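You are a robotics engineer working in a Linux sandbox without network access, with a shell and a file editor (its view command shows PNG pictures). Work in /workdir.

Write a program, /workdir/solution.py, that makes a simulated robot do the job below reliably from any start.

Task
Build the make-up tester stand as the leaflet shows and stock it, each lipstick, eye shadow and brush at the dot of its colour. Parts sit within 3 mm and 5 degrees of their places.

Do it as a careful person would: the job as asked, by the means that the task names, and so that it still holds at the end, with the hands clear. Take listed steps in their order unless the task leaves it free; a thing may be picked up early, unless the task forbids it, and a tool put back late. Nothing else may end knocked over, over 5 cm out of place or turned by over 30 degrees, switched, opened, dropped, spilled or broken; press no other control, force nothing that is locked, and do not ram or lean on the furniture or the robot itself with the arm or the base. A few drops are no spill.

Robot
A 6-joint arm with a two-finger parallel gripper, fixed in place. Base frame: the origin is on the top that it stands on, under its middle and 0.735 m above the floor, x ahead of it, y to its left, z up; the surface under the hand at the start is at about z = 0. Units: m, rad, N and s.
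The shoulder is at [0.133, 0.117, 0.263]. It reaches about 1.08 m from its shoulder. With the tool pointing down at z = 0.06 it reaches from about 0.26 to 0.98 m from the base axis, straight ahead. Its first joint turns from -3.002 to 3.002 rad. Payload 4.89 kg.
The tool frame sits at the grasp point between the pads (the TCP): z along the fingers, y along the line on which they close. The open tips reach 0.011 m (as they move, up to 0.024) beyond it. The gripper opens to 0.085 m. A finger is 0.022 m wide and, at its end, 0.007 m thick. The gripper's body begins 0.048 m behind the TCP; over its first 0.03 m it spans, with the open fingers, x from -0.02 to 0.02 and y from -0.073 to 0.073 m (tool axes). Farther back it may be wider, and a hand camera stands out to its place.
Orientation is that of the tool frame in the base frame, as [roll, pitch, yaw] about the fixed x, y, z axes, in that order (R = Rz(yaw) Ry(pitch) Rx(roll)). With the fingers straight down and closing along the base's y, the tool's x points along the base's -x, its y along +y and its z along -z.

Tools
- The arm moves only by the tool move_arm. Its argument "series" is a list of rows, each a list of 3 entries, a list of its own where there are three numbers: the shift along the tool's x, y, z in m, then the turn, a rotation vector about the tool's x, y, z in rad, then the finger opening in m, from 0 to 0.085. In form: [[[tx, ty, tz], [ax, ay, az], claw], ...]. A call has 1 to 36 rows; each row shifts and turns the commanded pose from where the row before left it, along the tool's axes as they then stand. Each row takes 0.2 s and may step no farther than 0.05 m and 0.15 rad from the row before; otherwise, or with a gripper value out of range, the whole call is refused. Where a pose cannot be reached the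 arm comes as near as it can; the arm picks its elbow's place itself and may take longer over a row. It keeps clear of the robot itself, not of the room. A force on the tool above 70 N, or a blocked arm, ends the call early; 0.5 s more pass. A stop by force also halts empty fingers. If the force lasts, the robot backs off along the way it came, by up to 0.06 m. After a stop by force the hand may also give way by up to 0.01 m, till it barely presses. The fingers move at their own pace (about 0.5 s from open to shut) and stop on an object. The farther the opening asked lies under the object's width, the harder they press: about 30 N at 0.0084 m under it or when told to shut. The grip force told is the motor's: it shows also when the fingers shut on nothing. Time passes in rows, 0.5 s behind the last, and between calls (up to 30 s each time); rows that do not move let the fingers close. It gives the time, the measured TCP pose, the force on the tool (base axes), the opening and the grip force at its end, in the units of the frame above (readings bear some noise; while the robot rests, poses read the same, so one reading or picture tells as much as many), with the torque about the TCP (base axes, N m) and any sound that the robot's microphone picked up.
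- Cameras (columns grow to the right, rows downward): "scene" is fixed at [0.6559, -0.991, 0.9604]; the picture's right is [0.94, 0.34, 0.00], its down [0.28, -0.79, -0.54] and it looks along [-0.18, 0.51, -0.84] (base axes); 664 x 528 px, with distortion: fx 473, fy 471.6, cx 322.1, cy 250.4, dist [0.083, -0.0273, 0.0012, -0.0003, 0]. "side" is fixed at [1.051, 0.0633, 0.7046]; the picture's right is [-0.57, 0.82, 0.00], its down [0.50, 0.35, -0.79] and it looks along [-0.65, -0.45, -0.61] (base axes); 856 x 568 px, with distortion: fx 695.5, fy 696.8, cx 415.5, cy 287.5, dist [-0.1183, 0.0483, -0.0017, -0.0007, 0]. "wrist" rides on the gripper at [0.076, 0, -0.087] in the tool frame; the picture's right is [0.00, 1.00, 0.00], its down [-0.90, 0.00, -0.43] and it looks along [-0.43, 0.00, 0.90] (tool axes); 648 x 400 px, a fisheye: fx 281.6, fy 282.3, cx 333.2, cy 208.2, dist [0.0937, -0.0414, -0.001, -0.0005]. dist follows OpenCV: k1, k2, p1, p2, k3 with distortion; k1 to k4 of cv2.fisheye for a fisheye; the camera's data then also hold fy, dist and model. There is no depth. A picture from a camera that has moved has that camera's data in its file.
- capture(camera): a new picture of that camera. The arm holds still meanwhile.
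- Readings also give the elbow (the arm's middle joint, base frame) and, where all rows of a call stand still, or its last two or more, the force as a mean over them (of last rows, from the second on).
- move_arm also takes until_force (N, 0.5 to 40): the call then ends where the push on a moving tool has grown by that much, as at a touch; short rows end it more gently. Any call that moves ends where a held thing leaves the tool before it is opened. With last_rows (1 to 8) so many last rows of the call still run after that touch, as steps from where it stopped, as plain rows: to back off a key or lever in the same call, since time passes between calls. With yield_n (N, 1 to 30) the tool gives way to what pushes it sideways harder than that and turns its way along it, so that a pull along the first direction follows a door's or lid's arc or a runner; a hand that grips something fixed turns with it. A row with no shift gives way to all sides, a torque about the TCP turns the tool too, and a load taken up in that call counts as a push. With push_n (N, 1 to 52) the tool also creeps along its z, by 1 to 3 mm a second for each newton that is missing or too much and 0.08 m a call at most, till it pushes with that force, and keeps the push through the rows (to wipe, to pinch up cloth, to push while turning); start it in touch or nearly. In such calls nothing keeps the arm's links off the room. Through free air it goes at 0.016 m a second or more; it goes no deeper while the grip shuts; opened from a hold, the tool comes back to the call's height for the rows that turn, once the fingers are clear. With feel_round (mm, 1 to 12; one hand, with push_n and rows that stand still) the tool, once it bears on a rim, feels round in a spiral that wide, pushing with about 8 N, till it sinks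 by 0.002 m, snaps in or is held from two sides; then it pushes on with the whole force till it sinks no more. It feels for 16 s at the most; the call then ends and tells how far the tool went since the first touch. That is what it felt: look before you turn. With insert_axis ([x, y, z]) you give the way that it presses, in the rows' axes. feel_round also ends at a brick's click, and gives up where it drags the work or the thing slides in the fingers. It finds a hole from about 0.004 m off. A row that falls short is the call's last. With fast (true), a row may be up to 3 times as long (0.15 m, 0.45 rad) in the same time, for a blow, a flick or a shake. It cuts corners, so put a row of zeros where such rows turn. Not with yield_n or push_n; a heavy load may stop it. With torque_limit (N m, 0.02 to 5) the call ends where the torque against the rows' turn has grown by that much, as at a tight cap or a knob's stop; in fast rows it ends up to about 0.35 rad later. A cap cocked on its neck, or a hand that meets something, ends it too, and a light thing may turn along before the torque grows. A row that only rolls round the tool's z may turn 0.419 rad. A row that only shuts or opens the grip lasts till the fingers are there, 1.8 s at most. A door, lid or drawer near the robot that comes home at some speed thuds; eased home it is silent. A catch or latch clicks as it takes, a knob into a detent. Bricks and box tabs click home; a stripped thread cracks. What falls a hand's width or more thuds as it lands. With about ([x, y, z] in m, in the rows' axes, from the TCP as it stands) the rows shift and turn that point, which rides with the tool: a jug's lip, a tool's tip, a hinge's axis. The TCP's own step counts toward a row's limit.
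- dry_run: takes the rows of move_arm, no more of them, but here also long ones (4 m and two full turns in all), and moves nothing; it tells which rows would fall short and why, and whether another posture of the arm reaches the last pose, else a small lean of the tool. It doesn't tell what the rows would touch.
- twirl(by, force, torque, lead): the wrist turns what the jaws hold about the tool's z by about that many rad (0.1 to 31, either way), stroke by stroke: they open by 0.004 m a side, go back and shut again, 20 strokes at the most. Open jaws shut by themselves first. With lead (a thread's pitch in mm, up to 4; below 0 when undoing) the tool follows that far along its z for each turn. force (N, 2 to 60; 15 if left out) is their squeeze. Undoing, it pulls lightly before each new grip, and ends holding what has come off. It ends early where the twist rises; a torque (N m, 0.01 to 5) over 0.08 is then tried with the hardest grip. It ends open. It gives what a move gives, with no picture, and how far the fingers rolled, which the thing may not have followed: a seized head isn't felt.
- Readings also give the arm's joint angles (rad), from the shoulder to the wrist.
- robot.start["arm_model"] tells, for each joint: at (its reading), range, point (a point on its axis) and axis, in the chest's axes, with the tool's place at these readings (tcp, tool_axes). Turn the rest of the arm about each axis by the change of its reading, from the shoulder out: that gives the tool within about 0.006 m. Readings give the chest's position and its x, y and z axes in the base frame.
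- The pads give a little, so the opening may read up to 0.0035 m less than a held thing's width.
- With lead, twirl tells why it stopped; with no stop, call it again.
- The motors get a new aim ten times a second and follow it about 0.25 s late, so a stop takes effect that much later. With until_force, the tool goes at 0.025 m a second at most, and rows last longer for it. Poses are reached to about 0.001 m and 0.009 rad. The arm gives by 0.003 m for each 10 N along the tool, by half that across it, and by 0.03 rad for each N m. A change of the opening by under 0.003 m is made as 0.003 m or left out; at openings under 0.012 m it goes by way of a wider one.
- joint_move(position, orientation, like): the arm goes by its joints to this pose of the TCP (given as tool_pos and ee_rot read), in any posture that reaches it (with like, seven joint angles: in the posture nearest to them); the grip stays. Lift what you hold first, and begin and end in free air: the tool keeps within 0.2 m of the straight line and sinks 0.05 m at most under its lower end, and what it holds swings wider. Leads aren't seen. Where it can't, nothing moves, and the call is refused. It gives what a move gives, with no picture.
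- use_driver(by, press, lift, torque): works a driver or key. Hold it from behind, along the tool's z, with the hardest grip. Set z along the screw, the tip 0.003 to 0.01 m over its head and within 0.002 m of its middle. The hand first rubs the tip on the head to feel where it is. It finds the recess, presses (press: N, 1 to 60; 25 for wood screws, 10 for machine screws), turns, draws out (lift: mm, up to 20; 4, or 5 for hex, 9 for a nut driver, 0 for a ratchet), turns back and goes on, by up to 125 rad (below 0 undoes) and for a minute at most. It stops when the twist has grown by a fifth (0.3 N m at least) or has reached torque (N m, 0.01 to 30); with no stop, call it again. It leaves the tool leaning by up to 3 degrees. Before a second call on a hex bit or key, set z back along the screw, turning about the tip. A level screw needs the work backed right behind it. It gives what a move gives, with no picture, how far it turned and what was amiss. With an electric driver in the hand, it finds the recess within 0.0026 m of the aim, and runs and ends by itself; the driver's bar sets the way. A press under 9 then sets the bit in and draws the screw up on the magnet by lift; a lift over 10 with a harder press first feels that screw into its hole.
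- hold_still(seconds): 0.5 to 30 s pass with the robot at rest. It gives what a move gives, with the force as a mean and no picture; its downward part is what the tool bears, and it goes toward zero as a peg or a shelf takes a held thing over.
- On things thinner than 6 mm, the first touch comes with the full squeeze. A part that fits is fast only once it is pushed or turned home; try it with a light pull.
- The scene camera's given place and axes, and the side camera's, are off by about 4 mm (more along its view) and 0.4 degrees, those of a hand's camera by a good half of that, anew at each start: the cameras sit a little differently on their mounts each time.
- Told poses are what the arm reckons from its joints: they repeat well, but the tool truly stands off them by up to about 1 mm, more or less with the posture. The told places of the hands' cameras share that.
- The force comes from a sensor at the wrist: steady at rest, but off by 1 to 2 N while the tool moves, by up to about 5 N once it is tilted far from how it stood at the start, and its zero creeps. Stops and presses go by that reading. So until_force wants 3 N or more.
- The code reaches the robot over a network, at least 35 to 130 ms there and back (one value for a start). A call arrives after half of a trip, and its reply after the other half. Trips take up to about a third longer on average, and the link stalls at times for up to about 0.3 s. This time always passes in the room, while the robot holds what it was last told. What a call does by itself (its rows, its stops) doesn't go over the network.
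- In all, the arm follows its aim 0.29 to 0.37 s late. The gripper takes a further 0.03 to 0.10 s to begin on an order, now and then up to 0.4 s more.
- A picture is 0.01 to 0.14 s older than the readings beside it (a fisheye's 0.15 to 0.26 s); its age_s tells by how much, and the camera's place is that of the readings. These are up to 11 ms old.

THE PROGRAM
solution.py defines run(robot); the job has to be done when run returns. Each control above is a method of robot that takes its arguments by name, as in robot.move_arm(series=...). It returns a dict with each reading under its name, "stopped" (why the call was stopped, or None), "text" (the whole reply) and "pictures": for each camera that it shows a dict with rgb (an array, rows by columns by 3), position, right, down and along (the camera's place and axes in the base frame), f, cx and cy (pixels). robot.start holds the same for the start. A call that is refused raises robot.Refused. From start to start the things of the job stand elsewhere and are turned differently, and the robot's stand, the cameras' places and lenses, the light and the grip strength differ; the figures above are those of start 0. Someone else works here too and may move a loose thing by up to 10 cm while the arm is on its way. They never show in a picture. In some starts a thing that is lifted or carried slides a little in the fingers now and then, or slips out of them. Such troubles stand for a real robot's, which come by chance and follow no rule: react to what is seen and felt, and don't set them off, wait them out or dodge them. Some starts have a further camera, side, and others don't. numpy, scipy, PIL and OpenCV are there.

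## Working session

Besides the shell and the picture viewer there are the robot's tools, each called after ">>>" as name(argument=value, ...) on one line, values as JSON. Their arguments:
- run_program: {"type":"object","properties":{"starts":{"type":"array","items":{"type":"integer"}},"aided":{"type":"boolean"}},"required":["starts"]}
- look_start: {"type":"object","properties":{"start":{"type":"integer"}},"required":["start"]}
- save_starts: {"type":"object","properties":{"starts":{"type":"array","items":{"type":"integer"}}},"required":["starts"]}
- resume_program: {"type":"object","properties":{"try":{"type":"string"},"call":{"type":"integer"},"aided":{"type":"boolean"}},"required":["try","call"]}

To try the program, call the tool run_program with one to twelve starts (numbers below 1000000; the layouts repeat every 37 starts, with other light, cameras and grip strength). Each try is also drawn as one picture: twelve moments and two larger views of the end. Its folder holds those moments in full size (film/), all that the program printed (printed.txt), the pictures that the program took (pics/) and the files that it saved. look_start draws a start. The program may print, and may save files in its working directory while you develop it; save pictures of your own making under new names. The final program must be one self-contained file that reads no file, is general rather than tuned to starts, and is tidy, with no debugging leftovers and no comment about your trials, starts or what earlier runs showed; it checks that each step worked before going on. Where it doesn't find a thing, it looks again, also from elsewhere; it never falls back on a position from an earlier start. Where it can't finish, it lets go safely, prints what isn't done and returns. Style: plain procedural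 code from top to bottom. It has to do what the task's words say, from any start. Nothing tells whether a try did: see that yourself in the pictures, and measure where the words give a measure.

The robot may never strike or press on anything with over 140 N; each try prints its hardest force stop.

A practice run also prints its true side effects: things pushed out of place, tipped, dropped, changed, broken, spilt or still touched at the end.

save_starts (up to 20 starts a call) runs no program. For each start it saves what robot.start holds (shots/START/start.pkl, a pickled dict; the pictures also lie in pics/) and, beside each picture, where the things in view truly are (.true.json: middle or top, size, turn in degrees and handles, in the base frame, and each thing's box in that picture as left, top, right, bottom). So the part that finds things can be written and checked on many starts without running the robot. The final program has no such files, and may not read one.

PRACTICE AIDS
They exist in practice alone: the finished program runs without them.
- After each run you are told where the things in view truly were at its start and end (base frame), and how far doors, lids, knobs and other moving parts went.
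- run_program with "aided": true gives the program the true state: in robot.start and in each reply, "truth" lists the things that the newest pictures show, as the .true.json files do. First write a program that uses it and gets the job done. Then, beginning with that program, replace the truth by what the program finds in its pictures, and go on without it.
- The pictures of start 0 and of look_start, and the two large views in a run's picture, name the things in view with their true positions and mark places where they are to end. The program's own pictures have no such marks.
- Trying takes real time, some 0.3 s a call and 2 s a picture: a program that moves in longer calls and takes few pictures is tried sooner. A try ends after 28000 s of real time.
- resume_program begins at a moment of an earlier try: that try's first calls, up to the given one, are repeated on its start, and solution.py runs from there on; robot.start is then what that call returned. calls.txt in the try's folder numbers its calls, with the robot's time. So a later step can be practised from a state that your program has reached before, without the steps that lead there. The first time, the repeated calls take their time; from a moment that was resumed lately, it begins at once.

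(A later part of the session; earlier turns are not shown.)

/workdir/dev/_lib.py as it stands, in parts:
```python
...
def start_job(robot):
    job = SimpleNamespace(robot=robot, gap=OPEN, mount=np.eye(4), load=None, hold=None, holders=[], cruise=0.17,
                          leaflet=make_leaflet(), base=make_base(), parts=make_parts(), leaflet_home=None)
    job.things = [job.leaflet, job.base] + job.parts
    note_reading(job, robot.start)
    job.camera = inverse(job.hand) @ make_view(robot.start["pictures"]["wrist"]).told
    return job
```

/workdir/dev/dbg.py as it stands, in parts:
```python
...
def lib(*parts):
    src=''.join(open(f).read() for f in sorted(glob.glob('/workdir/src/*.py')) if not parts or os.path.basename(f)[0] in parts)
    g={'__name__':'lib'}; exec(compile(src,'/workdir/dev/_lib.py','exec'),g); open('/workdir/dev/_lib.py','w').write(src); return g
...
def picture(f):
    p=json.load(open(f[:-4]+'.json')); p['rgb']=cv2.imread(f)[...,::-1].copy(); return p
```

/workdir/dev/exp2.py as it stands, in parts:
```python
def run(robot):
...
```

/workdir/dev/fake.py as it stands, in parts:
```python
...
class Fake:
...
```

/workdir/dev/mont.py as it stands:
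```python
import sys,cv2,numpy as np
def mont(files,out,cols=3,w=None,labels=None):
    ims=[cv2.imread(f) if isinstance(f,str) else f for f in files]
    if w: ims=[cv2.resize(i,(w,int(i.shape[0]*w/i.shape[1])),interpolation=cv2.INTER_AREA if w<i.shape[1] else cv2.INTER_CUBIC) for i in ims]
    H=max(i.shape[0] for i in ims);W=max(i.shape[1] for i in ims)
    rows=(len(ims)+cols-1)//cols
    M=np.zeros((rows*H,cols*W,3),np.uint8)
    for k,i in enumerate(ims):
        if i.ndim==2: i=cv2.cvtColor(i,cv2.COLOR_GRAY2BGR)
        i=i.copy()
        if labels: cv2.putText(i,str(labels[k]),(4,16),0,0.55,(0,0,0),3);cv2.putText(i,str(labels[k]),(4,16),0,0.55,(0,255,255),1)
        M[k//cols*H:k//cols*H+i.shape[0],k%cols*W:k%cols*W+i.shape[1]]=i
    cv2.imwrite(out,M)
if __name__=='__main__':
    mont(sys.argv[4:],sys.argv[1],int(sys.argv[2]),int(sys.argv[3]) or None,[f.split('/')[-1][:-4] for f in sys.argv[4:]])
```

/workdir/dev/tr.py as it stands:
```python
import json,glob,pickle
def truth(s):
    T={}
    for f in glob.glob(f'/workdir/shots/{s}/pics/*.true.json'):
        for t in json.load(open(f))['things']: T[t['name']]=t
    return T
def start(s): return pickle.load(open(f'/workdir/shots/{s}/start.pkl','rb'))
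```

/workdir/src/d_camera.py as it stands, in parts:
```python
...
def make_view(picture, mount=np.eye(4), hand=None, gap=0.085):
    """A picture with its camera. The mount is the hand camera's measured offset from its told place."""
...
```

>>> run_program(starts=[0,1,7,12,3,9,17,24,33,5,15,4])

```text
start 0: the program ran to its end; ended at 81 s after 31 calls; force stops 0; side effects: none; picture: runs/008_start0/film.png
truly, at the start (base frame, m): tester stand base middle [0.409, -0.456, 0.012], turned 91.0 degrees; lipstick riser middle [0.499, -0.805, 0.018], turned -94.0 degrees; beige lipstick middle [0.312, -0.178, 0.04], turned -92.0 degrees; pink lipstick middle [0.228, -0.14, 0.036], turned -15.0 degrees; orange lipstick middle [0.34, -0.07, 0.04], turned 90.0 degrees; red lipstick middle [0.285, -0.21, 0.04], turned 90.0 degrees; purple lipstick middle [0.332, -0.241, 0.04], turned 142.0 degrees; brown lipstick middle [0.229, -0.057, 0.036], turned 133.0 degrees; blue eye shadow middle [0.486, -0.104, 0.013], turned -42.0 degrees; teal eye shadow middle [0.429, -0.26, 0.013], turned -175.0 degrees; green eye shadow middle [0.412, -0.065, 0.013], turned 143.0 degrees; yellow eye shadow middle [0.463, -0.18, 0.013], turned 90.0 degrees; grey eye shadow middle [0.405, -0.14, 0.013], turned 90.0 degrees; bronzer brush middle [0.356, -0.747, 0.071], turned 88.0 degrees; blush brush middle [0.358, -0.697, 0.067], turned 88.0 degrees; eye brush middle [0.354, -0.797, 0.062], turned 88.0 degrees
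truly, at the end (base frame, m): tester stand base middle [0.409, -0.456, 0.012], turned 91.0 degrees; lipstick riser middle [0.499, -0.805, 0.018], turned -94.0 degrees; beige lipstick middle [0.312, -0.178, 0.04], turned -92.0 degrees; pink lipstick middle [0.228, -0.14, 0.036], turned -15.0 degrees; orange lipstick middle [0.34, -0.07, 0.04], turned 90.0 degrees; red lipstick middle [0.285, -0.21, 0.04], turned 90.0 degrees; purple lipstick middle [0.332, -0.241, 0.04], turned 142.0 degrees; brown lipstick middle [0.229, -0.057, 0.036], turned 133.0 degrees; blue eye shadow middle [0.486, -0.104, 0.013], turned -42.0 degrees; teal eye shadow middle [0.429, -0.26, 0.013], turned -175.0 degrees; green eye shadow middle [0.412, -0.065, 0.013], turned 143.0 degrees; yellow eye shadow middle [0.463, -0.18, 0.013], turned 90.0 degrees; grey eye shadow middle [0.405, -0.14, 0.013], turned 90.0 degrees; bronzer brush middle [0.356, -0.747, 0.071], turned 88.0 degrees; blush brush middle [0.358, -0.697, 0.067], turned 88.0 degrees; eye brush middle [0.354, -0.797, 0.062], turned 88.0 degrees

start 1: the program ran to its end; ended at 75 s after 30 calls; force stops 0; side effects: none; picture: runs/008_start1/film.png
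truly, at the start (base frame, m): tester stand base middle [0.435, -0.449, 0.012], turned -91.0 degrees; lipstick riser middle [0.446, -0.755, 0.018], turned 93.0 degrees; beige lipstick middle [0.321, -0.168, 0.04], turned 43.0 degrees; pink lipstick middle [0.183, -0.136, 0.009], turned -88.0 degrees; orange lipstick middle [0.34, -0.07, 0.04], turned 90.0 degrees; red lipstick middle [0.264, -0.246, 0.04], turned -17.0 degrees; purple lipstick middle [0.307, -0.255, 0.04], turned 19.0 degrees; brown lipstick middle [0.266, -0.112, 0.04], turned 127.0 degrees; blue eye shadow middle [0.485, -0.102, 0.013], turned 50.0 degrees; teal eye shadow middle [0.397, -0.262, 0.013], turned 54.0 degrees; green eye shadow middle [0.405, -0.06, 0.013], turned 90.0 degrees; yellow eye shadow middle [0.463, -0.18, 0.013], turned 90.0 degrees; grey eye shadow middle [0.373, -0.132, 0.013], turned 74.0 degrees; bronzer brush middle [0.32, -0.707, 0.071], turned 93.0 degrees; blush brush middle [0.317, -0.657, 0.067], turned 93.0 degrees; eye brush middle [0.323, -0.757, 0.062], turned 93.0 degrees
truly, at the end (base frame, m): tester stand base middle [0.435, -0.449, 0.012], turned -91.0 degrees; lipstick riser middle [0.446, -0.755, 0.018], turned 93.0 degrees; beige lipstick middle [0.321, -0.168, 0.04], turned 43.0 degrees; pink lipstick middle [0.183, -0.136, 0.009], turned -88.0 degrees; orange lipstick middle [0.34, -0.07, 0.04], turned 90.0 degrees; red lipstick middle [0.264, -0.246, 0.04], turned -17.0 degrees; purple lipstick middle [0.307, -0.255, 0.04], turned 19.0 degrees; brown lipstick middle [0.266, -0.112, 0.04], turned 127.0 degrees; blue eye shadow middle [0.485, -0.102, 0.013], turned 50.0 degrees; teal eye shadow middle [0.397, -0.262, 0.013], turned 54.0 degrees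; green eye shadow middle [0.405, -0.06, 0.013], turned 90.0 degrees; yellow eye shadow middle [0.463, -0.18, 0.013], turned 90.0 degrees; grey eye shadow middle [0.373, -0.132, 0.013], turned 74.0 degrees; bronzer brush middle [0.32, -0.707, 0.071], turned 93.0 degrees; blush brush middle [0.317, -0.657, 0.067], turned 93.0 degrees; eye brush middle [0.323, -0.757, 0.062], turned 93.0 degrees

start 7: the program ran to its end; ended at 74 s after 30 calls; force stops 0; side effects: none; picture: runs/008_start7/film.png
truly, at the start (base frame, m): tester stand base middle [0.403, -0.436, 0.012], turned 90.0 degrees; lipstick riser middle [0.45, -0.744, 0.018], turned 90.0 degrees; beige lipstick middle [0.34, -0.14, 0.04], turned 90.0 degrees; pink lipstick middle [0.285, -0.14, 0.04], turned 90.0 degrees; orange lipstick middle [0.34, -0.07, 0.04], turned 90.0 degrees; red lipstick middle [0.282, -0.224, 0.04], turned 94.0 degrees; purple lipstick middle [0.363, -0.264, 0.04], turned 137.0 degrees; brown lipstick middle [0.299, -0.009, 0.04], turned -124.0 degrees; blue eye shadow middle [0.463, -0.1, 0.013], turned 90.0 degrees; teal eye shadow middle [0.405, -0.22, 0.013], turned 90.0 degrees; green eye shadow middle [0.426, -0.041, 0.013], turned -103.0 degrees; yellow eye shadow middle [0.463, -0.18, 0.013], turned 90.0 degrees; grey eye shadow middle [0.405, -0.14, 0.013], turned 90.0 degrees; bronzer brush middle [0.327, -0.69, 0.071], turned 90.0 degrees; blush brush middle [0.326, -0.64, 0.067], turned 90.0 degrees; eye brush middle [0.327, -0.74, 0.062], turned 90.0 degrees
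truly, at the end (base frame, m): tester stand base middle [0.403, -0.436, 0.012], turned 90.0 degrees; lipstick riser middle [0.45, -0.744, 0.018], turned 90.0 degrees; beige lipstick middle [0.34, -0.14, 0.04], turned 90.0 degrees; pink lipstick middle [0.285, -0.14, 0.04], turned 90.0 degrees; orange lipstick middle [0.34, -0.07, 0.04], turned 90.0 degrees; red lipstick middle [0.282, -0.224, 0.04], turned 94.0 degrees; purple lipstick middle [0.363, -0.264, 0.04], turned 137.0 degrees; brown lipstick middle [0.299, -0.009, 0.04], turned -124.0 degrees; blue eye shadow middle [0.463, -0.1, 0.013], turned 90.0 degrees; teal eye shadow middle [0.405, -0.22, 0.013], turned 90.0 degrees; green eye shadow middle [0.426, -0.041, 0.013], turned -103.0 degrees; yellow eye shadow middle [0.463, -0.18, 0.013], turned 90.0 degrees; grey eye shadow middle [0.405, -0.14, 0.013], turned 90.0 degrees; bronzer brush middle [0.327, -0.69, 0.071], turned 90.0 degrees; blush brush middle [0.326, -0.64, 0.067], turned 90.0 degrees; eye brush middle [0.327, -0.74, 0.062], turned 90.0 degrees

start 12: the program ran to its end; ended at 77 s after 31 calls; force stops 0; side effects: none; picture: runs/008_start12/film.png
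truly, at the start (base frame, m): tester stand base middle [0.423, -0.445, 0.012], turned 85.0 degrees; lipstick riser middle [0.478, -0.754, 0.018], turned 98.0 degrees; beige lipstick middle [0.327, -0.191, 0.04], turned -1.0 degrees; pink lipstick middle [0.228, -0.137, 0.036], turned -139.0 degrees; orange lipstick middle [0.34, -0.07, 0.04], turned 90.0 degrees; red lipstick middle [0.23, -0.269, 0.036], turned 163.0 degrees; purple lipstick middle [0.309, -0.27, 0.04], turned -2.0 degrees; brown lipstick middle [0.271, -0.043, 0.04], turned -148.0 degrees; blue eye shadow middle [0.463, -0.1, 0.013], turned 90.0 degrees; teal eye shadow middle [0.36, -0.255, 0.013], turned 12.0 degrees; green eye shadow middle [0.405, -0.042, 0.013], turned -126.0 degrees; yellow eye shadow middle [0.465, -0.17, 0.013], turned 127.0 degrees; grey eye shadow middle [0.405, -0.14, 0.013], turned 90.0 degrees; bronzer brush middle [0.348, -0.716, 0.071], turned 98.0 degrees; blush brush middle [0.342, -0.667, 0.067], turned 98.0 degrees; eye brush middle [0.355, -0.766, 0.062], turned 98.0 degrees
truly, at the end (base frame, m): tester stand base middle [0.423, -0.445, 0.012], turned 85.0 degrees; lipstick riser middle [0.478, -0.754, 0.018], turned 98.0 degrees; beige lipstick middle [0.327, -0.191, 0.04], turned -1.0 degrees; pink lipstick middle [0.228, -0.137, 0.036], turned -139.0 degrees; orange lipstick middle [0.34, -0.07, 0.04], turned 90.0 degrees; red lipstick middle [0.23, -0.269, 0.036], turned 163.0 degrees; purple lipstick middle [0.309, -0.27, 0.04], turned -2.0 degrees; brown lipstick middle [0.271, -0.043, 0.04], turned -148.0 degrees; blue eye shadow middle [0.463, -0.1, 0.013], turned 90.0 degrees; teal eye shadow middle [0.36, -0.255, 0.013], turned 12.0 degrees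; green eye shadow middle [0.405, -0.042, 0.013], turned -126.0 degrees; yellow eye shadow middle [0.465, -0.17, 0.013], turned 127.0 degrees; grey eye shadow middle [0.405, -0.14, 0.013], turned 90.0 degrees; bronzer brush middle [0.348, -0.716, 0.071], turned 98.0 degrees; blush brush middle [0.342, -0.667, 0.067], turned 98.0 degrees; eye brush middle [0.355, -0.766, 0.062], turned 98.0 degrees

start 3: the program ran to its end; ended at 123 s after 51 calls; force stops 0; side effects: none; picture: runs/008_start3/film.png
truly, at the start (base frame, m): tester stand base middle [0.561, 0.073, 0.012], turned 43.0 degrees; lipstick riser middle [0.402, -0.283, 0.018], turned -122.0 degrees; beige lipstick middle [0.778, 0.297, 0.04], turned 45.0 degrees; pink lipstick middle [0.689, 0.312, 0.04], turned -36.0 degrees; orange lipstick middle [0.777, 0.351, 0.04], turned 64.0 degrees; red lipstick middle [0.643, 0.284, 0.04], turned -86.0 degrees; purple lipstick middle [0.689, 0.252, 0.04], turned -63.0 degrees; brown lipstick middle [0.774, 0.412, 0.04], turned 84.0 degrees; blue eye shadow middle [0.906, 0.251, 0.013], turned 15.0 degrees; teal eye shadow middle [0.767, 0.194, 0.013], turned 45.0 degrees; green eye shadow middle [0.898, 0.344, 0.013], turned -95.0 degrees; yellow eye shadow middle [0.837, 0.182, 0.013], turned 45.0 degrees; grey eye shadow middle [0.824, 0.251, 0.013], turned 45.0 degrees; bronzer brush middle [0.352, -0.134, 0.071], turned 50.0 degrees; blush brush middle [0.384, -0.096, 0.067], turned 50.0 degrees; eye brush middle [0.32, -0.173, 0.062], turned 50.0 degrees
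truly, at the end (base frame, m): tester stand base middle [0.561, 0.073, 0.012], turned 43.0 degrees; lipstick riser middle [0.402, -0.283, 0.018], turned -122.0 degrees; beige lipstick middle [0.778, 0.297, 0.04], turned 45.0 degrees; pink lipstick middle [0.689, 0.312, 0.04], turned -36.0 degrees; orange lipstick middle [0.777, 0.351, 0.04], turned 64.0 degrees; red lipstick middle [0.643, 0.284, 0.04], turned -86.0 degrees; purple lipstick middle [0.689, 0.252, 0.04], turned -63.0 degrees; brown lipstick middle [0.774, 0.412, 0.04], turned 84.0 degrees; blue eye shadow middle [0.906, 0.251, 0.013], turned 15.0 degrees; teal eye shadow middle [0.767, 0.194, 0.013], turned 45.0 degrees; green eye shadow middle [0.898, 0.344, 0.013], turned -95.0 degrees; yellow eye shadow middle [0.837, 0.182, 0.013], turned 45.0 degrees; grey eye shadow middle [0.824, 0.251, 0.013], turned 45.0 degrees; bronzer brush middle [0.352, -0.134, 0.071], turned 50.0 degrees; blush brush middle [0.384, -0.096, 0.067], turned 50.0 degrees; eye brush middle [0.32, -0.173, 0.062], turned 50.0 degrees

start 9: the program ran to its end; ended at 156 s after 67 calls; force stops 0; side effects: none; picture: runs/008_start9/film.png
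truly, at the start (base frame, m): tester stand base middle [0.546, -0.039, 0.012], turned 108.0 degrees; lipstick riser middle [0.34, -0.325, 0.018], turned 43.0 degrees; beige lipstick middle [0.675, 0.221, 0.04], turned -120.0 degrees; pink lipstick middle [0.668, 0.265, 0.04], turned 45.0 degrees; orange lipstick middle [0.735, 0.255, 0.04], turned -49.0 degrees; red lipstick middle [0.629, 0.244, 0.04], turned 104.0 degrees; purple lipstick middle [0.631, 0.162, 0.04], turned 171.0 degrees; brown lipstick middle [0.64, 0.321, 0.036], turned 93.0 degrees; blue eye shadow middle [0.822, 0.168, 0.013], turned 45.0 degrees; teal eye shadow middle [0.695, 0.077, 0.013], turned 95.0 degrees; green eye shadow middle [0.819, 0.247, 0.013], turned 93.0 degrees; yellow eye shadow middle [0.766, 0.111, 0.013], turned 45.0 degrees; grey eye shadow middle [0.727, 0.171, 0.013], turned 153.0 degrees; bronzer brush middle [0.296, -0.198, 0.071], turned 43.0 degrees; blush brush middle [0.332, -0.163, 0.067], turned 43.0 degrees; eye brush middle [0.259, -0.232, 0.062], turned 43.0 degrees
truly, at the end (base frame, m): tester stand base middle [0.546, -0.039, 0.012], turned 108.0 degrees; lipstick riser middle [0.34, -0.325, 0.018], turned 43.0 degrees; beige lipstick middle [0.675, 0.221, 0.04], turned -120.0 degrees; pink lipstick middle [0.668, 0.265, 0.04], turned 45.0 degrees; orange lipstick middle [0.735, 0.255, 0.04], turned -49.0 degrees; red lipstick middle [0.629, 0.244, 0.04], turned 104.0 degrees; purple lipstick middle [0.631, 0.162, 0.04], turned 171.0 degrees; brown lipstick middle [0.64, 0.321, 0.036], turned 93.0 degrees; blue eye shadow middle [0.822, 0.168, 0.013], turned 45.0 degrees; teal eye shadow middle [0.695, 0.077, 0.013], turned 95.0 degrees; green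 eye shadow middle [0.819, 0.247, 0.013], turned 93.0 degrees; yellow eye shadow middle [0.766, 0.111, 0.013], turned 45.0 degrees; grey eye shadow middle [0.727, 0.171, 0.013], turned 153.0 degrees; bronzer brush middle [0.296, -0.198, 0.071], turned 43.0 degrees; blush brush middle [0.332, -0.163, 0.067], turned 43.0 degrees; eye brush middle [0.259, -0.232, 0.062], turned 43.0 degrees

start 17: the program crashed; ended at 23 s after 17 calls; force stops 0; side effects: none; picture: runs/008_start17/film.png
truly, at the start (base frame, m): tester stand base middle [0.538, -0.043, 0.012], turned 37.0 degrees; lipstick riser middle [0.376, -0.286, 0.018], turned 43.0 degrees; beige lipstick middle [0.689, 0.197, 0.04], turned 110.0 degrees; pink lipstick middle [0.648, 0.285, 0.04], turned 133.0 degrees; orange lipstick middle [0.757, 0.276, 0.04], turned 45.0 degrees; red lipstick middle [0.619, 0.216, 0.04], turned 45.0 degrees; purple lipstick middle [0.664, 0.152, 0.04], turned 75.0 degrees; brown lipstick middle [0.767, 0.326, 0.04], turned 68.0 degrees; blue eye shadow middle [0.822, 0.168, 0.013], turned 45.0 degrees; teal eye shadow middle [0.697, 0.124, 0.013], turned 45.0 degrees; green eye shadow middle [0.81, 0.237, 0.013], turned 45.0 degrees; yellow eye shadow middle [0.75, 0.094, 0.013], turned 64.0 degrees; grey eye shadow middle [0.753, 0.18, 0.013], turned 45.0 degrees; bronzer brush middle [0.314, -0.193, 0.071], turned 41.0 degrees; blush brush middle [0.352, -0.16, 0.067], turned 41.0 degrees; eye brush middle [0.276, -0.225, 0.062], turned 41.0 degrees
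truly, at the end (base frame, m): tester stand base middle [0.538, -0.043, 0.012], turned 37.0 degrees; lipstick riser middle [0.376, -0.286, 0.018], turned 43.0 degrees; beige lipstick middle [0.689, 0.197, 0.04], turned 110.0 degrees; pink lipstick middle [0.648, 0.285, 0.04], turned 133.0 degrees; orange lipstick middle [0.757, 0.276, 0.04], turned 45.0 degrees; red lipstick middle [0.619, 0.216, 0.04], turned 45.0 degrees; purple lipstick middle [0.664, 0.152, 0.04], turned 75.0 degrees; brown lipstick middle [0.767, 0.326, 0.04], turned 68.0 degrees; blue eye shadow middle [0.822, 0.168, 0.013], turned 45.0 degrees; teal eye shadow middle [0.697, 0.124, 0.013], turned 45.0 degrees; green eye shadow middle [0.81, 0.237, 0.013], turned 45.0 degrees; yellow eye shadow middle [0.75, 0.094, 0.013], turned 64.0 degrees; grey eye shadow middle [0.753, 0.18, 0.013], turned 45.0 degrees; bronzer brush middle [0.314, -0.193, 0.071], turned 41.0 degrees; blush brush middle [0.352, -0.16, 0.067], turned 41.0 degrees; eye brush middle [0.276, -0.225, 0.062], turned 41.0 degrees
Traceback (most recent call last):
  File "solution.py", line 1296, in run
    calibrate(job)
    ~~~~~~~~~^^^^^
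  File "solution.py", line 1045, in calibrate
    raise RuntimeError("the hand camera could not be measured")
RuntimeError: the hand camera could not be measured

start 24: the program ran to its end; ended at 150 s after 67 calls; force stops 0; side effects: none; picture: runs/008_start24/film.png
truly, at the start (base frame, m): tester stand base middle [0.537, -0.03, 0.012], turned 136.0 degrees; lipstick riser middle [0.345, -0.316, 0.018], turned 43.0 degrees; beige lipstick middle [0.698, 0.19, 0.04], turned 3.0 degrees; pink lipstick middle [0.606, 0.281, 0.036], turned 91.0 degrees; orange lipstick middle [0.756, 0.255, 0.04], turned 106.0 degrees; red lipstick middle [0.573, 0.206, 0.04], turned -130.0 degrees; purple lipstick middle [0.616, 0.151, 0.04], turned 48.0 degrees; brown lipstick middle [0.58, 0.391, 0.036], turned -119.0 degrees; blue eye shadow middle [0.817, 0.156, 0.013], turned 127.0 degrees; teal eye shadow middle [0.693, 0.092, 0.013], turned 139.0 degrees; green eye shadow middle [0.81, 0.237, 0.013], turned 45.0 degrees; yellow eye shadow middle [0.793, 0.104, 0.013], turned -46.0 degrees; grey eye shadow middle [0.753, 0.18, 0.013], turned 45.0 degrees; bronzer brush middle [0.301, -0.188, 0.071], turned 43.0 degrees; blush brush middle [0.338, -0.154, 0.067], turned 43.0 degrees; eye brush middle [0.264, -0.222, 0.062], turned 43.0 degrees
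truly, at the end (base frame, m): tester stand base middle [0.537, -0.03, 0.012], turned 136.0 degrees; lipstick riser middle [0.345, -0.316, 0.018], turned 43.0 degrees; beige lipstick middle [0.698, 0.19, 0.04], turned 3.0 degrees; pink lipstick middle [0.606, 0.281, 0.036], turned 91.0 degrees; orange lipstick middle [0.756, 0.255, 0.04], turned 106.0 degrees; red lipstick middle [0.573, 0.206, 0.04], turned -130.0 degrees; purple lipstick middle [0.616, 0.151, 0.04], turned 48.0 degrees; brown lipstick middle [0.604, 0.423, 0.036], turned -126.0 degrees; blue eye shadow middle [0.817, 0.156, 0.013], turned 127.0 degrees; teal eye shadow middle [0.693, 0.092, 0.013], turned 139.0 degrees; green eye shadow middle [0.81, 0.237, 0.013], turned 45.0 degrees; yellow eye shadow middle [0.793, 0.104, 0.013], turned -46.0 degrees; grey eye shadow middle [0.753, 0.18, 0.013], turned 45.0 degrees; bronzer brush middle [0.301, -0.188, 0.071], turned 43.0 degrees; blush brush middle [0.338, -0.154, 0.067], turned 43.0 degrees; eye brush middle [0.264, -0.222, 0.062], turned 43.0 degrees

start 33: the program ran to its end; ended at 112 s after 45 calls; force stops 0; side effects: none; picture: runs/008_start33/film.png
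truly, at the start (base frame, m): tester stand base middle [0.499, -0.001, 0.012], turned 40.0 degrees; lipstick riser middle [0.36, -0.31, 0.018], turned 44.0 degrees; beige lipstick middle [0.694, 0.203, 0.04], turned 167.0 degrees; pink lipstick middle [0.629, 0.261, 0.04], turned 150.0 degrees; orange lipstick middle [0.756, 0.276, 0.04], turned 45.0 degrees; red lipstick middle [0.556, 0.232, 0.036], turned -101.0 degrees; purple lipstick middle [0.608, 0.167, 0.04], turned -87.0 degrees; brown lipstick middle [0.686, 0.296, 0.04], turned -155.0 degrees; blue eye shadow middle [0.81, 0.161, 0.013], turned -66.0 degrees; teal eye shadow middle [0.696, 0.124, 0.013], turned 45.0 degrees; green eye shadow middle [0.816, 0.283, 0.013], turned 55.0 degrees; yellow eye shadow middle [0.766, 0.111, 0.013], turned 45.0 degrees; grey eye shadow middle [0.753, 0.181, 0.013], turned 45.0 degrees; bronzer brush middle [0.316, -0.183, 0.071], turned 44.0 degrees; blush brush middle [0.352, -0.148, 0.067], turned 44.0 degrees; eye brush middle [0.279, -0.217, 0.062], turned 44.0 degrees
truly, at the end (base frame, m): tester stand base middle [0.499, -0.001, 0.012], turned 40.0 degrees; lipstick riser middle [0.36, -0.31, 0.018], turned 44.0 degrees; beige lipstick middle [0.694, 0.203, 0.04], turned 167.0 degrees; pink lipstick middle [0.629, 0.261, 0.04], turned 150.0 degrees; orange lipstick middle [0.756, 0.276, 0.04], turned 45.0 degrees; red lipstick middle [0.556, 0.232, 0.036], turned -101.0 degrees; purple lipstick middle [0.608, 0.167, 0.04], turned -87.0 degrees; brown lipstick middle [0.686, 0.296, 0.04], turned -155.0 degrees; blue eye shadow middle [0.81, 0.161, 0.013], turned -66.0 degrees; teal eye shadow middle [0.696, 0.124, 0.013], turned 45.0 degrees; green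 eye shadow middle [0.816, 0.283, 0.013], turned 55.0 degrees; yellow eye shadow middle [0.766, 0.111, 0.013], turned 45.0 degrees; grey eye shadow middle [0.753, 0.181, 0.013], turned 45.0 degrees; bronzer brush middle [0.316, -0.183, 0.071], turned 44.0 degrees; blush brush middle [0.352, -0.148, 0.067], turned 44.0 degrees; eye brush middle [0.279, -0.217, 0.062], turned 44.0 degrees

start 5: the program ran to its end; ended at 84 s after 32 calls; force stops 0; side effects: none; picture: runs/008_start5/film.png
truly, at the start (base frame, m): tester stand base middle [0.49, -0.393, 0.012], turned 97.0 degrees; lipstick riser middle [0.139, -0.451, 0.018], turned -5.0 degrees; beige lipstick middle [0.779, -0.32, 0.04], turned 146.0 degrees; pink lipstick middle [0.707, -0.268, 0.04], turned 26.0 degrees; orange lipstick middle [0.83, -0.34, 0.04], turned 0.0 degrees; red lipstick middle [0.705, -0.226, 0.036], turned -156.0 degrees; purple lipstick middle [0.681, -0.307, 0.04], turned -95.0 degrees; brown lipstick middle [0.815, -0.268, 0.04], turned 3.0 degrees; blue eye shadow middle [0.82, -0.476, 0.013], turned -35.0 degrees; teal eye shadow middle [0.68, -0.405, 0.013], turned 0.0 degrees; green eye shadow middle [0.866, -0.397, 0.013], turned 148.0 degrees; yellow eye shadow middle [0.72, -0.463, 0.013], turned 0.0 degrees; grey eye shadow middle [0.76, -0.405, 0.013], turned 0.0 degrees; bronzer brush middle [0.206, -0.334, 0.071], turned -5.0 degrees; blush brush middle [0.255, -0.339, 0.067], turned -5.0 degrees; eye brush middle [0.156, -0.329, 0.062], turned -5.0 degrees
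truly, at the end (base frame, m): tester stand base middle [0.49, -0.393, 0.012], turned 97.0 degrees; lipstick riser middle [0.139, -0.451, 0.018], turned -5.0 degrees; beige lipstick middle [0.779, -0.32, 0.04], turned 146.0 degrees; pink lipstick middle [0.707, -0.268, 0.04], turned 26.0 degrees; orange lipstick middle [0.83, -0.34, 0.04], turned 0.0 degrees; red lipstick middle [0.705, -0.226, 0.036], turned -156.0 degrees; purple lipstick middle [0.681, -0.307, 0.04], turned -95.0 degrees; brown lipstick middle [0.815, -0.268, 0.04], turned 3.0 degrees; blue eye shadow middle [0.82, -0.476, 0.013], turned -35.0 degrees; teal eye shadow middle [0.68, -0.405, 0.013], turned 0.0 degrees; green eye shadow middle [0.866, -0.397, 0.013], turned 148.0 degrees; yellow eye shadow middle [0.72, -0.463, 0.013], turned 0.0 degrees; grey eye shadow middle [0.76, -0.405, 0.013], turned 0.0 degrees; bronzer brush middle [0.206, -0.334, 0.071], turned -5.0 degrees; blush brush middle [0.255, -0.339, 0.067], turned -5.0 degrees; eye brush middle [0.156, -0.329, 0.062], turned -5.0 degrees

start 15: the program ran to its end; ended at 230 s after 109 calls; force stops 0; side effects: none; picture: runs/008_start15/film.png
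truly, at the start (base frame, m): tester stand base middle [0.441, -0.396, 0.012], turned 81.0 degrees; lipstick riser middle [0.169, -0.422, 0.018], turned 0.0 degrees; beige lipstick middle [0.775, -0.357, 0.04], turned 165.0 degrees; pink lipstick middle [0.699, -0.225, 0.036], turned 139.0 degrees; orange lipstick middle [0.798, -0.31, 0.04], turned -72.0 degrees; red lipstick middle [0.66, -0.261, 0.04], turned 51.0 degrees; purple lipstick middle [0.671, -0.339, 0.04], turned -145.0 degrees; brown lipstick middle [0.884, -0.227, 0.036], turned 39.0 degrees; blue eye shadow middle [0.8, -0.463, 0.013], turned 0.0 degrees; teal eye shadow middle [0.639, -0.394, 0.013], turned 25.0 degrees; green eye shadow middle [0.856, -0.426, 0.013], turned 143.0 degrees; yellow eye shadow middle [0.738, -0.462, 0.013], turned 12.0 degrees; grey eye shadow middle [0.76, -0.405, 0.013], turned 0.0 degrees; bronzer brush middle [0.225, -0.318, 0.071], turned -1.0 degrees; blush brush middle [0.275, -0.319, 0.067], turned -1.0 degrees; eye brush middle [0.175, -0.318, 0.062], turned -1.0 degrees
truly, at the end (base frame, m): tester stand base middle [0.441, -0.396, 0.012], turned 81.0 degrees; lipstick riser middle [0.169, -0.422, 0.018], turned 0.0 degrees; beige lipstick middle [0.775, -0.357, 0.04], turned 165.0 degrees; pink lipstick middle [0.699, -0.225, 0.036], turned 139.0 degrees; orange lipstick middle [0.798, -0.31, 0.04], turned -72.0 degrees; red lipstick middle [0.66, -0.261, 0.04], turned 51.0 degrees; purple lipstick middle [0.671, -0.339, 0.04], turned -145.0 degrees; brown lipstick middle [0.884, -0.227, 0.036], turned 39.0 degrees; blue eye shadow middle [0.8, -0.463, 0.013], turned 0.0 degrees; teal eye shadow middle [0.639, -0.394, 0.013], turned 25.0 degrees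; green eye shadow middle [0.856, -0.426, 0.013], turned 143.0 degrees; yellow eye shadow middle [0.738, -0.462, 0.013], turned 12.0 degrees; grey eye shadow middle [0.76, -0.405, 0.013], turned 0.0 degrees; bronzer brush middle [0.225, -0.318, 0.071], turned -1.0 degrees; blush brush middle [0.275, -0.319, 0.067], turned -1.0 degrees; eye brush middle [0.175, -0.318, 0.062], turned -1.0 degrees

start 4: the program ran to its end; ended at 73 s after 30 calls; force stops 0; side effects: none; picture: runs/008_start4/film.png
truly, at the start (base frame, m): tester stand base middle [0.394, -0.506, 0.012], turned -11.0 degrees; lipstick riser middle [0.47, -0.829, 0.018], turned -88.0 degrees; beige lipstick middle [0.286, -0.175, 0.04], turned -95.0 degrees; pink lipstick middle [0.229, -0.22, 0.036], turned 50.0 degrees; orange lipstick middle [0.34, -0.12, 0.04], turned 90.0 degrees; red lipstick middle [0.226, -0.291, 0.036], turned -73.0 degrees; purple lipstick middle [0.359, -0.243, 0.04], turned -77.0 degrees; brown lipstick middle [0.227, -0.099, 0.036], turned 95.0 degrees; blue eye shadow middle [0.463, -0.15, 0.013], turned 90.0 degrees; teal eye shadow middle [0.404, -0.291, 0.013], turned -13.0 degrees; green eye shadow middle [0.405, -0.068, 0.013], turned -69.0 degrees; yellow eye shadow middle [0.463, -0.23, 0.013], turned 90.0 degrees; grey eye shadow middle [0.405, -0.19, 0.013], turned 90.0 degrees; bronzer brush middle [0.348, -0.756, 0.071], turned 95.0 degrees; blush brush middle [0.343, -0.706, 0.067], turned 95.0 degrees; eye brush middle [0.353, -0.805, 0.062], turned 95.0 degrees
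truly, at the end (base frame, m): tester stand base middle [0.394, -0.506, 0.012], turned -11.0 degrees; lipstick riser middle [0.47, -0.829, 0.018], turned -88.0 degrees; beige lipstick middle [0.286, -0.175, 0.04], turned -95.0 degrees; pink lipstick middle [0.229, -0.22, 0.036], turned 50.0 degrees; orange lipstick middle [0.34, -0.12, 0.04], turned 90.0 degrees; red lipstick middle [0.226, -0.291, 0.036], turned -73.0 degrees; purple lipstick middle [0.359, -0.243, 0.04], turned -77.0 degrees; brown lipstick middle [0.227, -0.099, 0.036], turned 95.0 degrees; blue eye shadow middle [0.463, -0.15, 0.013], turned 90.0 degrees; teal eye shadow middle [0.404, -0.291, 0.013], turned -13.0 degrees; green eye shadow middle [0.405, -0.068, 0.013], turned -69.0 degrees; yellow eye shadow middle [0.463, -0.23, 0.013], turned 90.0 degrees; grey eye shadow middle [0.405, -0.19, 0.013], turned 90.0 degrees; bronzer brush middle [0.348, -0.756, 0.071], turned 95.0 degrees; blush brush middle [0.343, -0.706, 0.067], turned 95.0 degrees; eye brush middle [0.353, -0.805, 0.062], turned 95.0 degrees
```

```bash
cd /workdir/runs; for s in 0 1 7 12 4 3 9 17 24 33 5 15; do echo "== $s"; grep -v "sight\|FOUND" 008_start$s/notes.txt | cut -c1-200; done; grep sight 008_start17/notes.txt | grep -v lipstick | head -30
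```

```text
== 0
  26.6 mount [0.2946, 1.2846, -4.4656] [-0.1852, 0.1166, 0.0799] 0.2478 0.56
  26.6 visit [0.3468, -0.8041, 0.0]
  43.3 visit [0.3036, -0.1534, 0.0]
  64.9 visit [0.4468, -0.1743, 0.0]
== 1
  24.1 mount [-1.8004, 1.3477, -2.4936] [-0.0479, -0.0734, -0.1579] 0.36 0.8611
  24.1 visit [0.3172, -0.7782, 0.0]
  40.8 visit [0.2899, -0.16, 0.0]
  61.5 visit [0.4389, -0.1614, 0.0]
== 7
  23.6 mount [0.8284, 0.6444, 0.7363] [0.139, -0.2812, -0.2251] 0.3068 0.7887
  23.6 visit [0.3016, -0.7681, 0.0]
  39.7 visit [0.3112, -0.1679, 0.0]
  59.5 visit [0.4647, -0.7513, 0.0]
== 12
  27.9 mount [-1.0007, -0.1698, 2.9508] [-0.2002, 0.0221, 0.111] 0.2082 0.6148
  27.9 visit [0.3436, -0.7887, 0.0]
  44.7 visit [0.2882, -0.1633, 0.0]
  55.5 SHORT (np.float64(0.0033015962549542417), np.float64(0.005273436822922042)) [-0.738, -0.11, 0.0, 2.217, 1.888, 1.772, -0.717] t: 55.5 tool_pos: [0.3662, -0.1629, 0.2316] ee_rot: [-3.138, -0.297
  64.2 visit [0.4309, -0.0643, 0.0]
== 4
  23.0 mount [-2.5682, -0.7214, -2.1748] [-0.4361, 0.129, 0.2532] 0.2472 0.6747
  23.0 visit [0.3393, -0.8073, 0.0]
  39.7 visit [0.3157, -0.1969, 0.0]
  57.6 visit [0.4897, -0.8237, 0.0]
== 3
  19.2 leaflet gap 0.0032 [1.3, -0.9, 2.0]
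  21.8 carried None [1.2, -1.1, -2.7] 0.0029
  43.7 leaflet [0.4483, 0.1617, 0.0062] [0.4809, 0.2309, 0.0035]
  68.6 mount [2.9421, -0.5249, 0.6588] [-0.4601, 0.1291, -0.2924] 0.2375 0.6124
  68.6 visit [0.3128, -0.1839, 0.0]
  90.3 visit [0.7023, 0.2924, 0.0]
 110.8 visit [0.8742, 0.2403, 0.0]
== 9
  34.5 leaflet gap 0.0029 [-0.2, -0.5, -0.1]
  38.4 carried None [-0.4, -0.3, -2.2] 0.0029
  71.5 leaflet [0.4013, 0.1262, -0.0008] [0.4541, 0.2734, 0.0031]
  97.0 mount [1.6814, -1.6179, -2.086] [-0.3189, 0.1881, -0.0487] 0.3979 1.0061
  97.0 visit [0.2822, -0.2352, 0.0]
 118.2 visit [0.6998, 0.1997, 0.0]
 137.9 visit [0.3585, -0.3513, 0.0]
== 17
   0.0 leaflet [0.3852, 0.1159, 0.008] [0.3852, 0.1159, 0.008]
== 24
  33.1 leaflet gap 0.0029 [0.0, -0.4, -0.1]
  37.0 carried None [-0.1, -0.5, -2.8] 0.0029
  68.3 leaflet [0.3968, 0.1105, 0.0066] [0.4621, 0.2496, 0.003]
  95.4 mount [1.8545, 0.6926, 0.5592] [0.0983, 0.0297, -0.2557] 0.2679 0.6456
  95.4 visit [0.2737, -0.1979, 0.0]
 116.6 visit [0.6755, 0.2356, 0.0]
 136.5 visit [0.7782, 0.1584, 0.0]
== 33
  19.2 leaflet gap 0.0032 [0.8, 0.6, 0.8]
  23.3 carried None [0.6, 0.8, -2.7] 0.0028
  38.1 leaflet [0.4034, 0.1052, 0.001] [0.4499, 0.2575, 0.0045]
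  58.7 mount [-0.6701, -2.5223, -0.3892] [-0.2251, 0.2327, 0.0635] 0.1942 0.5011
  58.7 visit [0.2773, -0.2215, 0.0]
  77.0 visit [0.6184, 0.227, 0.0]
  95.6 visit [0.7814, 0.1626, 0.0]
== 5
  27.2 mount [-0.0016, -1.9448, 4.9048] [-0.2198, -0.2957, -0.0924] 0.3164 0.6869
  27.2 visit [0.1392, -0.3206, 0.0]
  45.6 visit [0.7425, -0.2969, 0.0]
  71.0 visit [0.8113, -0.4492, 0.0]
== 15
  33.8 leaflet gap 0.0028 [0.3, 0.5, -1.3]
  36.9 carried None [0.0, 0.4, -3.6] 0.0028
 148.6 leaflet [0.4314, -0.2043, 0.0073] [0.4314, -0.2043, 0.0073]
 173.9 mount [-0.8266, -0.0921, -2.1518] [0.1765, 0.0815, -0.0292] 0.2621 0.6828
 173.9 visit [0.1708, -0.3064, 0.0]
 192.5 visit [0.7262, -0.3091, 0.0]
 212.7 visit [0.0295, -0.2676, 0.0]
   0.0 sight leaflet [0.3248, 0.1823, 0.0844] 0.8488 0.4393 0.4089 0.6745 242.8355
   0.0 sight leaflet [0.1773, 0.118, 0.0814] 0.8683 0.2409 0.1685 0.2126 56.1373
   0.0 sight leaflet [0.3294, 0.2117, 0.081] 0.8646 0.2381 0.212 0.2145 77.2228
   0.0 sight leaflet [0.4175, 0.0758, 0.0814] 0.866 0.1982 0.0742 0.0 0
   0.0 sight base [0.5284, -0.0427, 0.0127] 1.0 0.5121 0.4485 0.9469 363.6284
   0.0 sight base [0.0536, 0.5844, 0.0127] 1.0 0.2474 0.1672 0.1692 19.2944
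   0.0 sight base [0.0655, 0.6014, 0.0131] 1.0 0.2322 0.1676 0.1536 21.6591
   0.0 sight base [0.5382, -0.057, 0.013] 1.0 0.2166 0.1754 0.2584 99.2282
   0.0 sight leaflet [0.3248, 0.1823, 0.0844] 0.8488 0.4393 0.4089 0.6745 242.8355
   0.0 sight leaflet [0.1773, 0.118, 0.0814] 0.8683 0.2409 0.1685 0.2126 56.1373
   0.0 sight leaflet [0.3294, 0.2117, 0.081] 0.8646 0.2381 0.212 0.2145 77.2228
   0.0 sight leaflet [0.3248, 0.1823, 0.0844] 0.8488 0.4393 0.4089 0.6745 242.8355
   0.0 sight leaflet [0.1773, 0.118, 0.0814] 0.8683 0.2409 0.1685 0.2126 56.1373
   0.0 sight leaflet [0.3294, 0.2117, 0.081] 0.8646 0.2381 0.212 0.2145 77.2228
   0.0 sight leaflet [0.3248, 0.1823, 0.0844] 0.8488 0.4393 0.4089 0.6745 242.8355
   0.0 sight leaflet [0.1773, 0.118, 0.0814] 0.8683 0.2409 0.1685 0.2126 56.1373
   0.0 sight leaflet [0.3294, 0.2117, 0.081] 0.8646 0.2381 0.212 0.2145 77.2228
   0.0 sight base [0.5284, -0.0427, 0.0127] 1.0 0.5121 0.4485 0.9469 363.6284
   0.0 sight base [0.0536, 0.5844, 0.0127] 1.0 0.2474 0.1672 0.1692 19.2944
   0.0 sight base [0.0655, 0.6014, 0.0131] 1.0 0.2322 0.1676 0.1536 21.6591
   0.0 sight base [0.5382, -0.057, 0.013] 1.0 0.2166 0.1754 0.2584 99.2282
   0.0 sight base [0.5284, -0.0427, 0.0127] 1.0 0.5121 0.4485 0.9469 363.6284
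   0.0 sight base [0.0536, 0.5844, 0.0127] 1.0 0.2474 0.1672 0.1692 19.2944
   0.0 sight base [0.0655, 0.6014, 0.0131] 1.0 0.2322 0.1676 0.1536 21.6591
   0.0 sight base [0.5382, -0.057, 0.013] 1.0 0.2166 0.1754 0.2584 99.2282
   0.0 sight base [0.5284, -0.0427, 0.0127] 1.0 0.5121 0.4485 0.9469 363.6284
   0.0 sight base [0.0536, 0.5844, 0.0127] 1.0 0.2474 0.1672 0.1692 19.2944
   0.0 sight base [0.0655, 0.6014, 0.0131] 1.0 0.2322 0.1676 0.1536 21.6591
   0.0 sight base [0.5382, -0.057, 0.013] 1.0 0.2166 0.1754 0.2584 99.2282
   0.0 sight base [0.5284, -0.0427, 0.0127] 1.0 0.5121 0.4485 0.9469 363.6284
```

```bash
cd /workdir/dev; cat > data.py <<'EOF'
from dbg import *
import time,re
L=lib(); globals().update({k:v for k,v in L.items() if not k.startswith('__')})
def nt(*a): print(*[np.round(x,3) if isinstance(x,(np.ndarray,float,np.floating)) else x for x in a])
L['note']=lambda *a:None
from fake import Fake
S8=[0,1,7,12,4,3,9,24,33,5,15]
def load(run):
    s=int(run.split('start')[1]); D=pickle.load(open(f'/workdir/runs/{run}/log.pkl','rb'))
    P=sorted(glob.glob(f'/workdir/runs/{run}/pics/*_wrist.png'))[1:]
    job=start_job(Fake(s%37,L)); job.mount=D['mount']
    job.leaflet.pose=D['poses']['leaflet']; job.base.pose=D['poses']['base']
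    assert len(P)==len(D['log']),(len(P),len(D['log']))
    class Lazy(dict):
        def __missing__(s,i):
            e=D['log'][i]; s[i]=make_view(picture(P[i]),job.mount,e['hand'],e['gap']); s[i].file=P[i]; return s[i]
    return job,D,Lazy()
def visits(run):
    job,D,V=load(run)
    N=[l for l in open(f'/workdir/runs/{run}/notes.txt') if ' visit ' in l]
    ts=[float(l.split()[0]) for l in N]+[1e9]; pl=[np.array(eval(l.split('visit')[1])) for l in N]
    return job,[(p,[V[i] for i,e in enumerate(D['log']) if a<e['t']<=b+0.05 and e['t']>a+0.1]) for p,a,b in zip(pl,ts,ts[1:])]
def tpose(T,name):
    n={'riser':'lipstick riser'}.get(name,name)
    if n not in T: return None
    t=T[n]; m=t.get('middle') or t.get('centre'); return np.array(m),t
if __name__=='__main__': print(list(truth(0).values())[1])
EOF
python3 data.py; cat > t7.py <<'EOF'
from data import *
ims=[]
for s in (0,7,3,9,33,5):
    job,vs=visits(f'008_start{s}'); place,views=vs[0]
    for v in views:
        im=np.clip(v.image[...,::-1],0,255).astype(np.uint8).copy(); ims.append(im)
mont(ims,'/workdir/v/a.png',3,600)
EOF
python3 t7.py
```

```text
{'name': 'lipstick riser', 'centre': [0.499, -0.805, 0.018], 'size': [0.2, 0.03, 0.028], 'yaw': -94.0, 'tilt': 0, 'foot_top_z': [0.004, 0.032], 'box': [244, 363, 305, 473]}
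```

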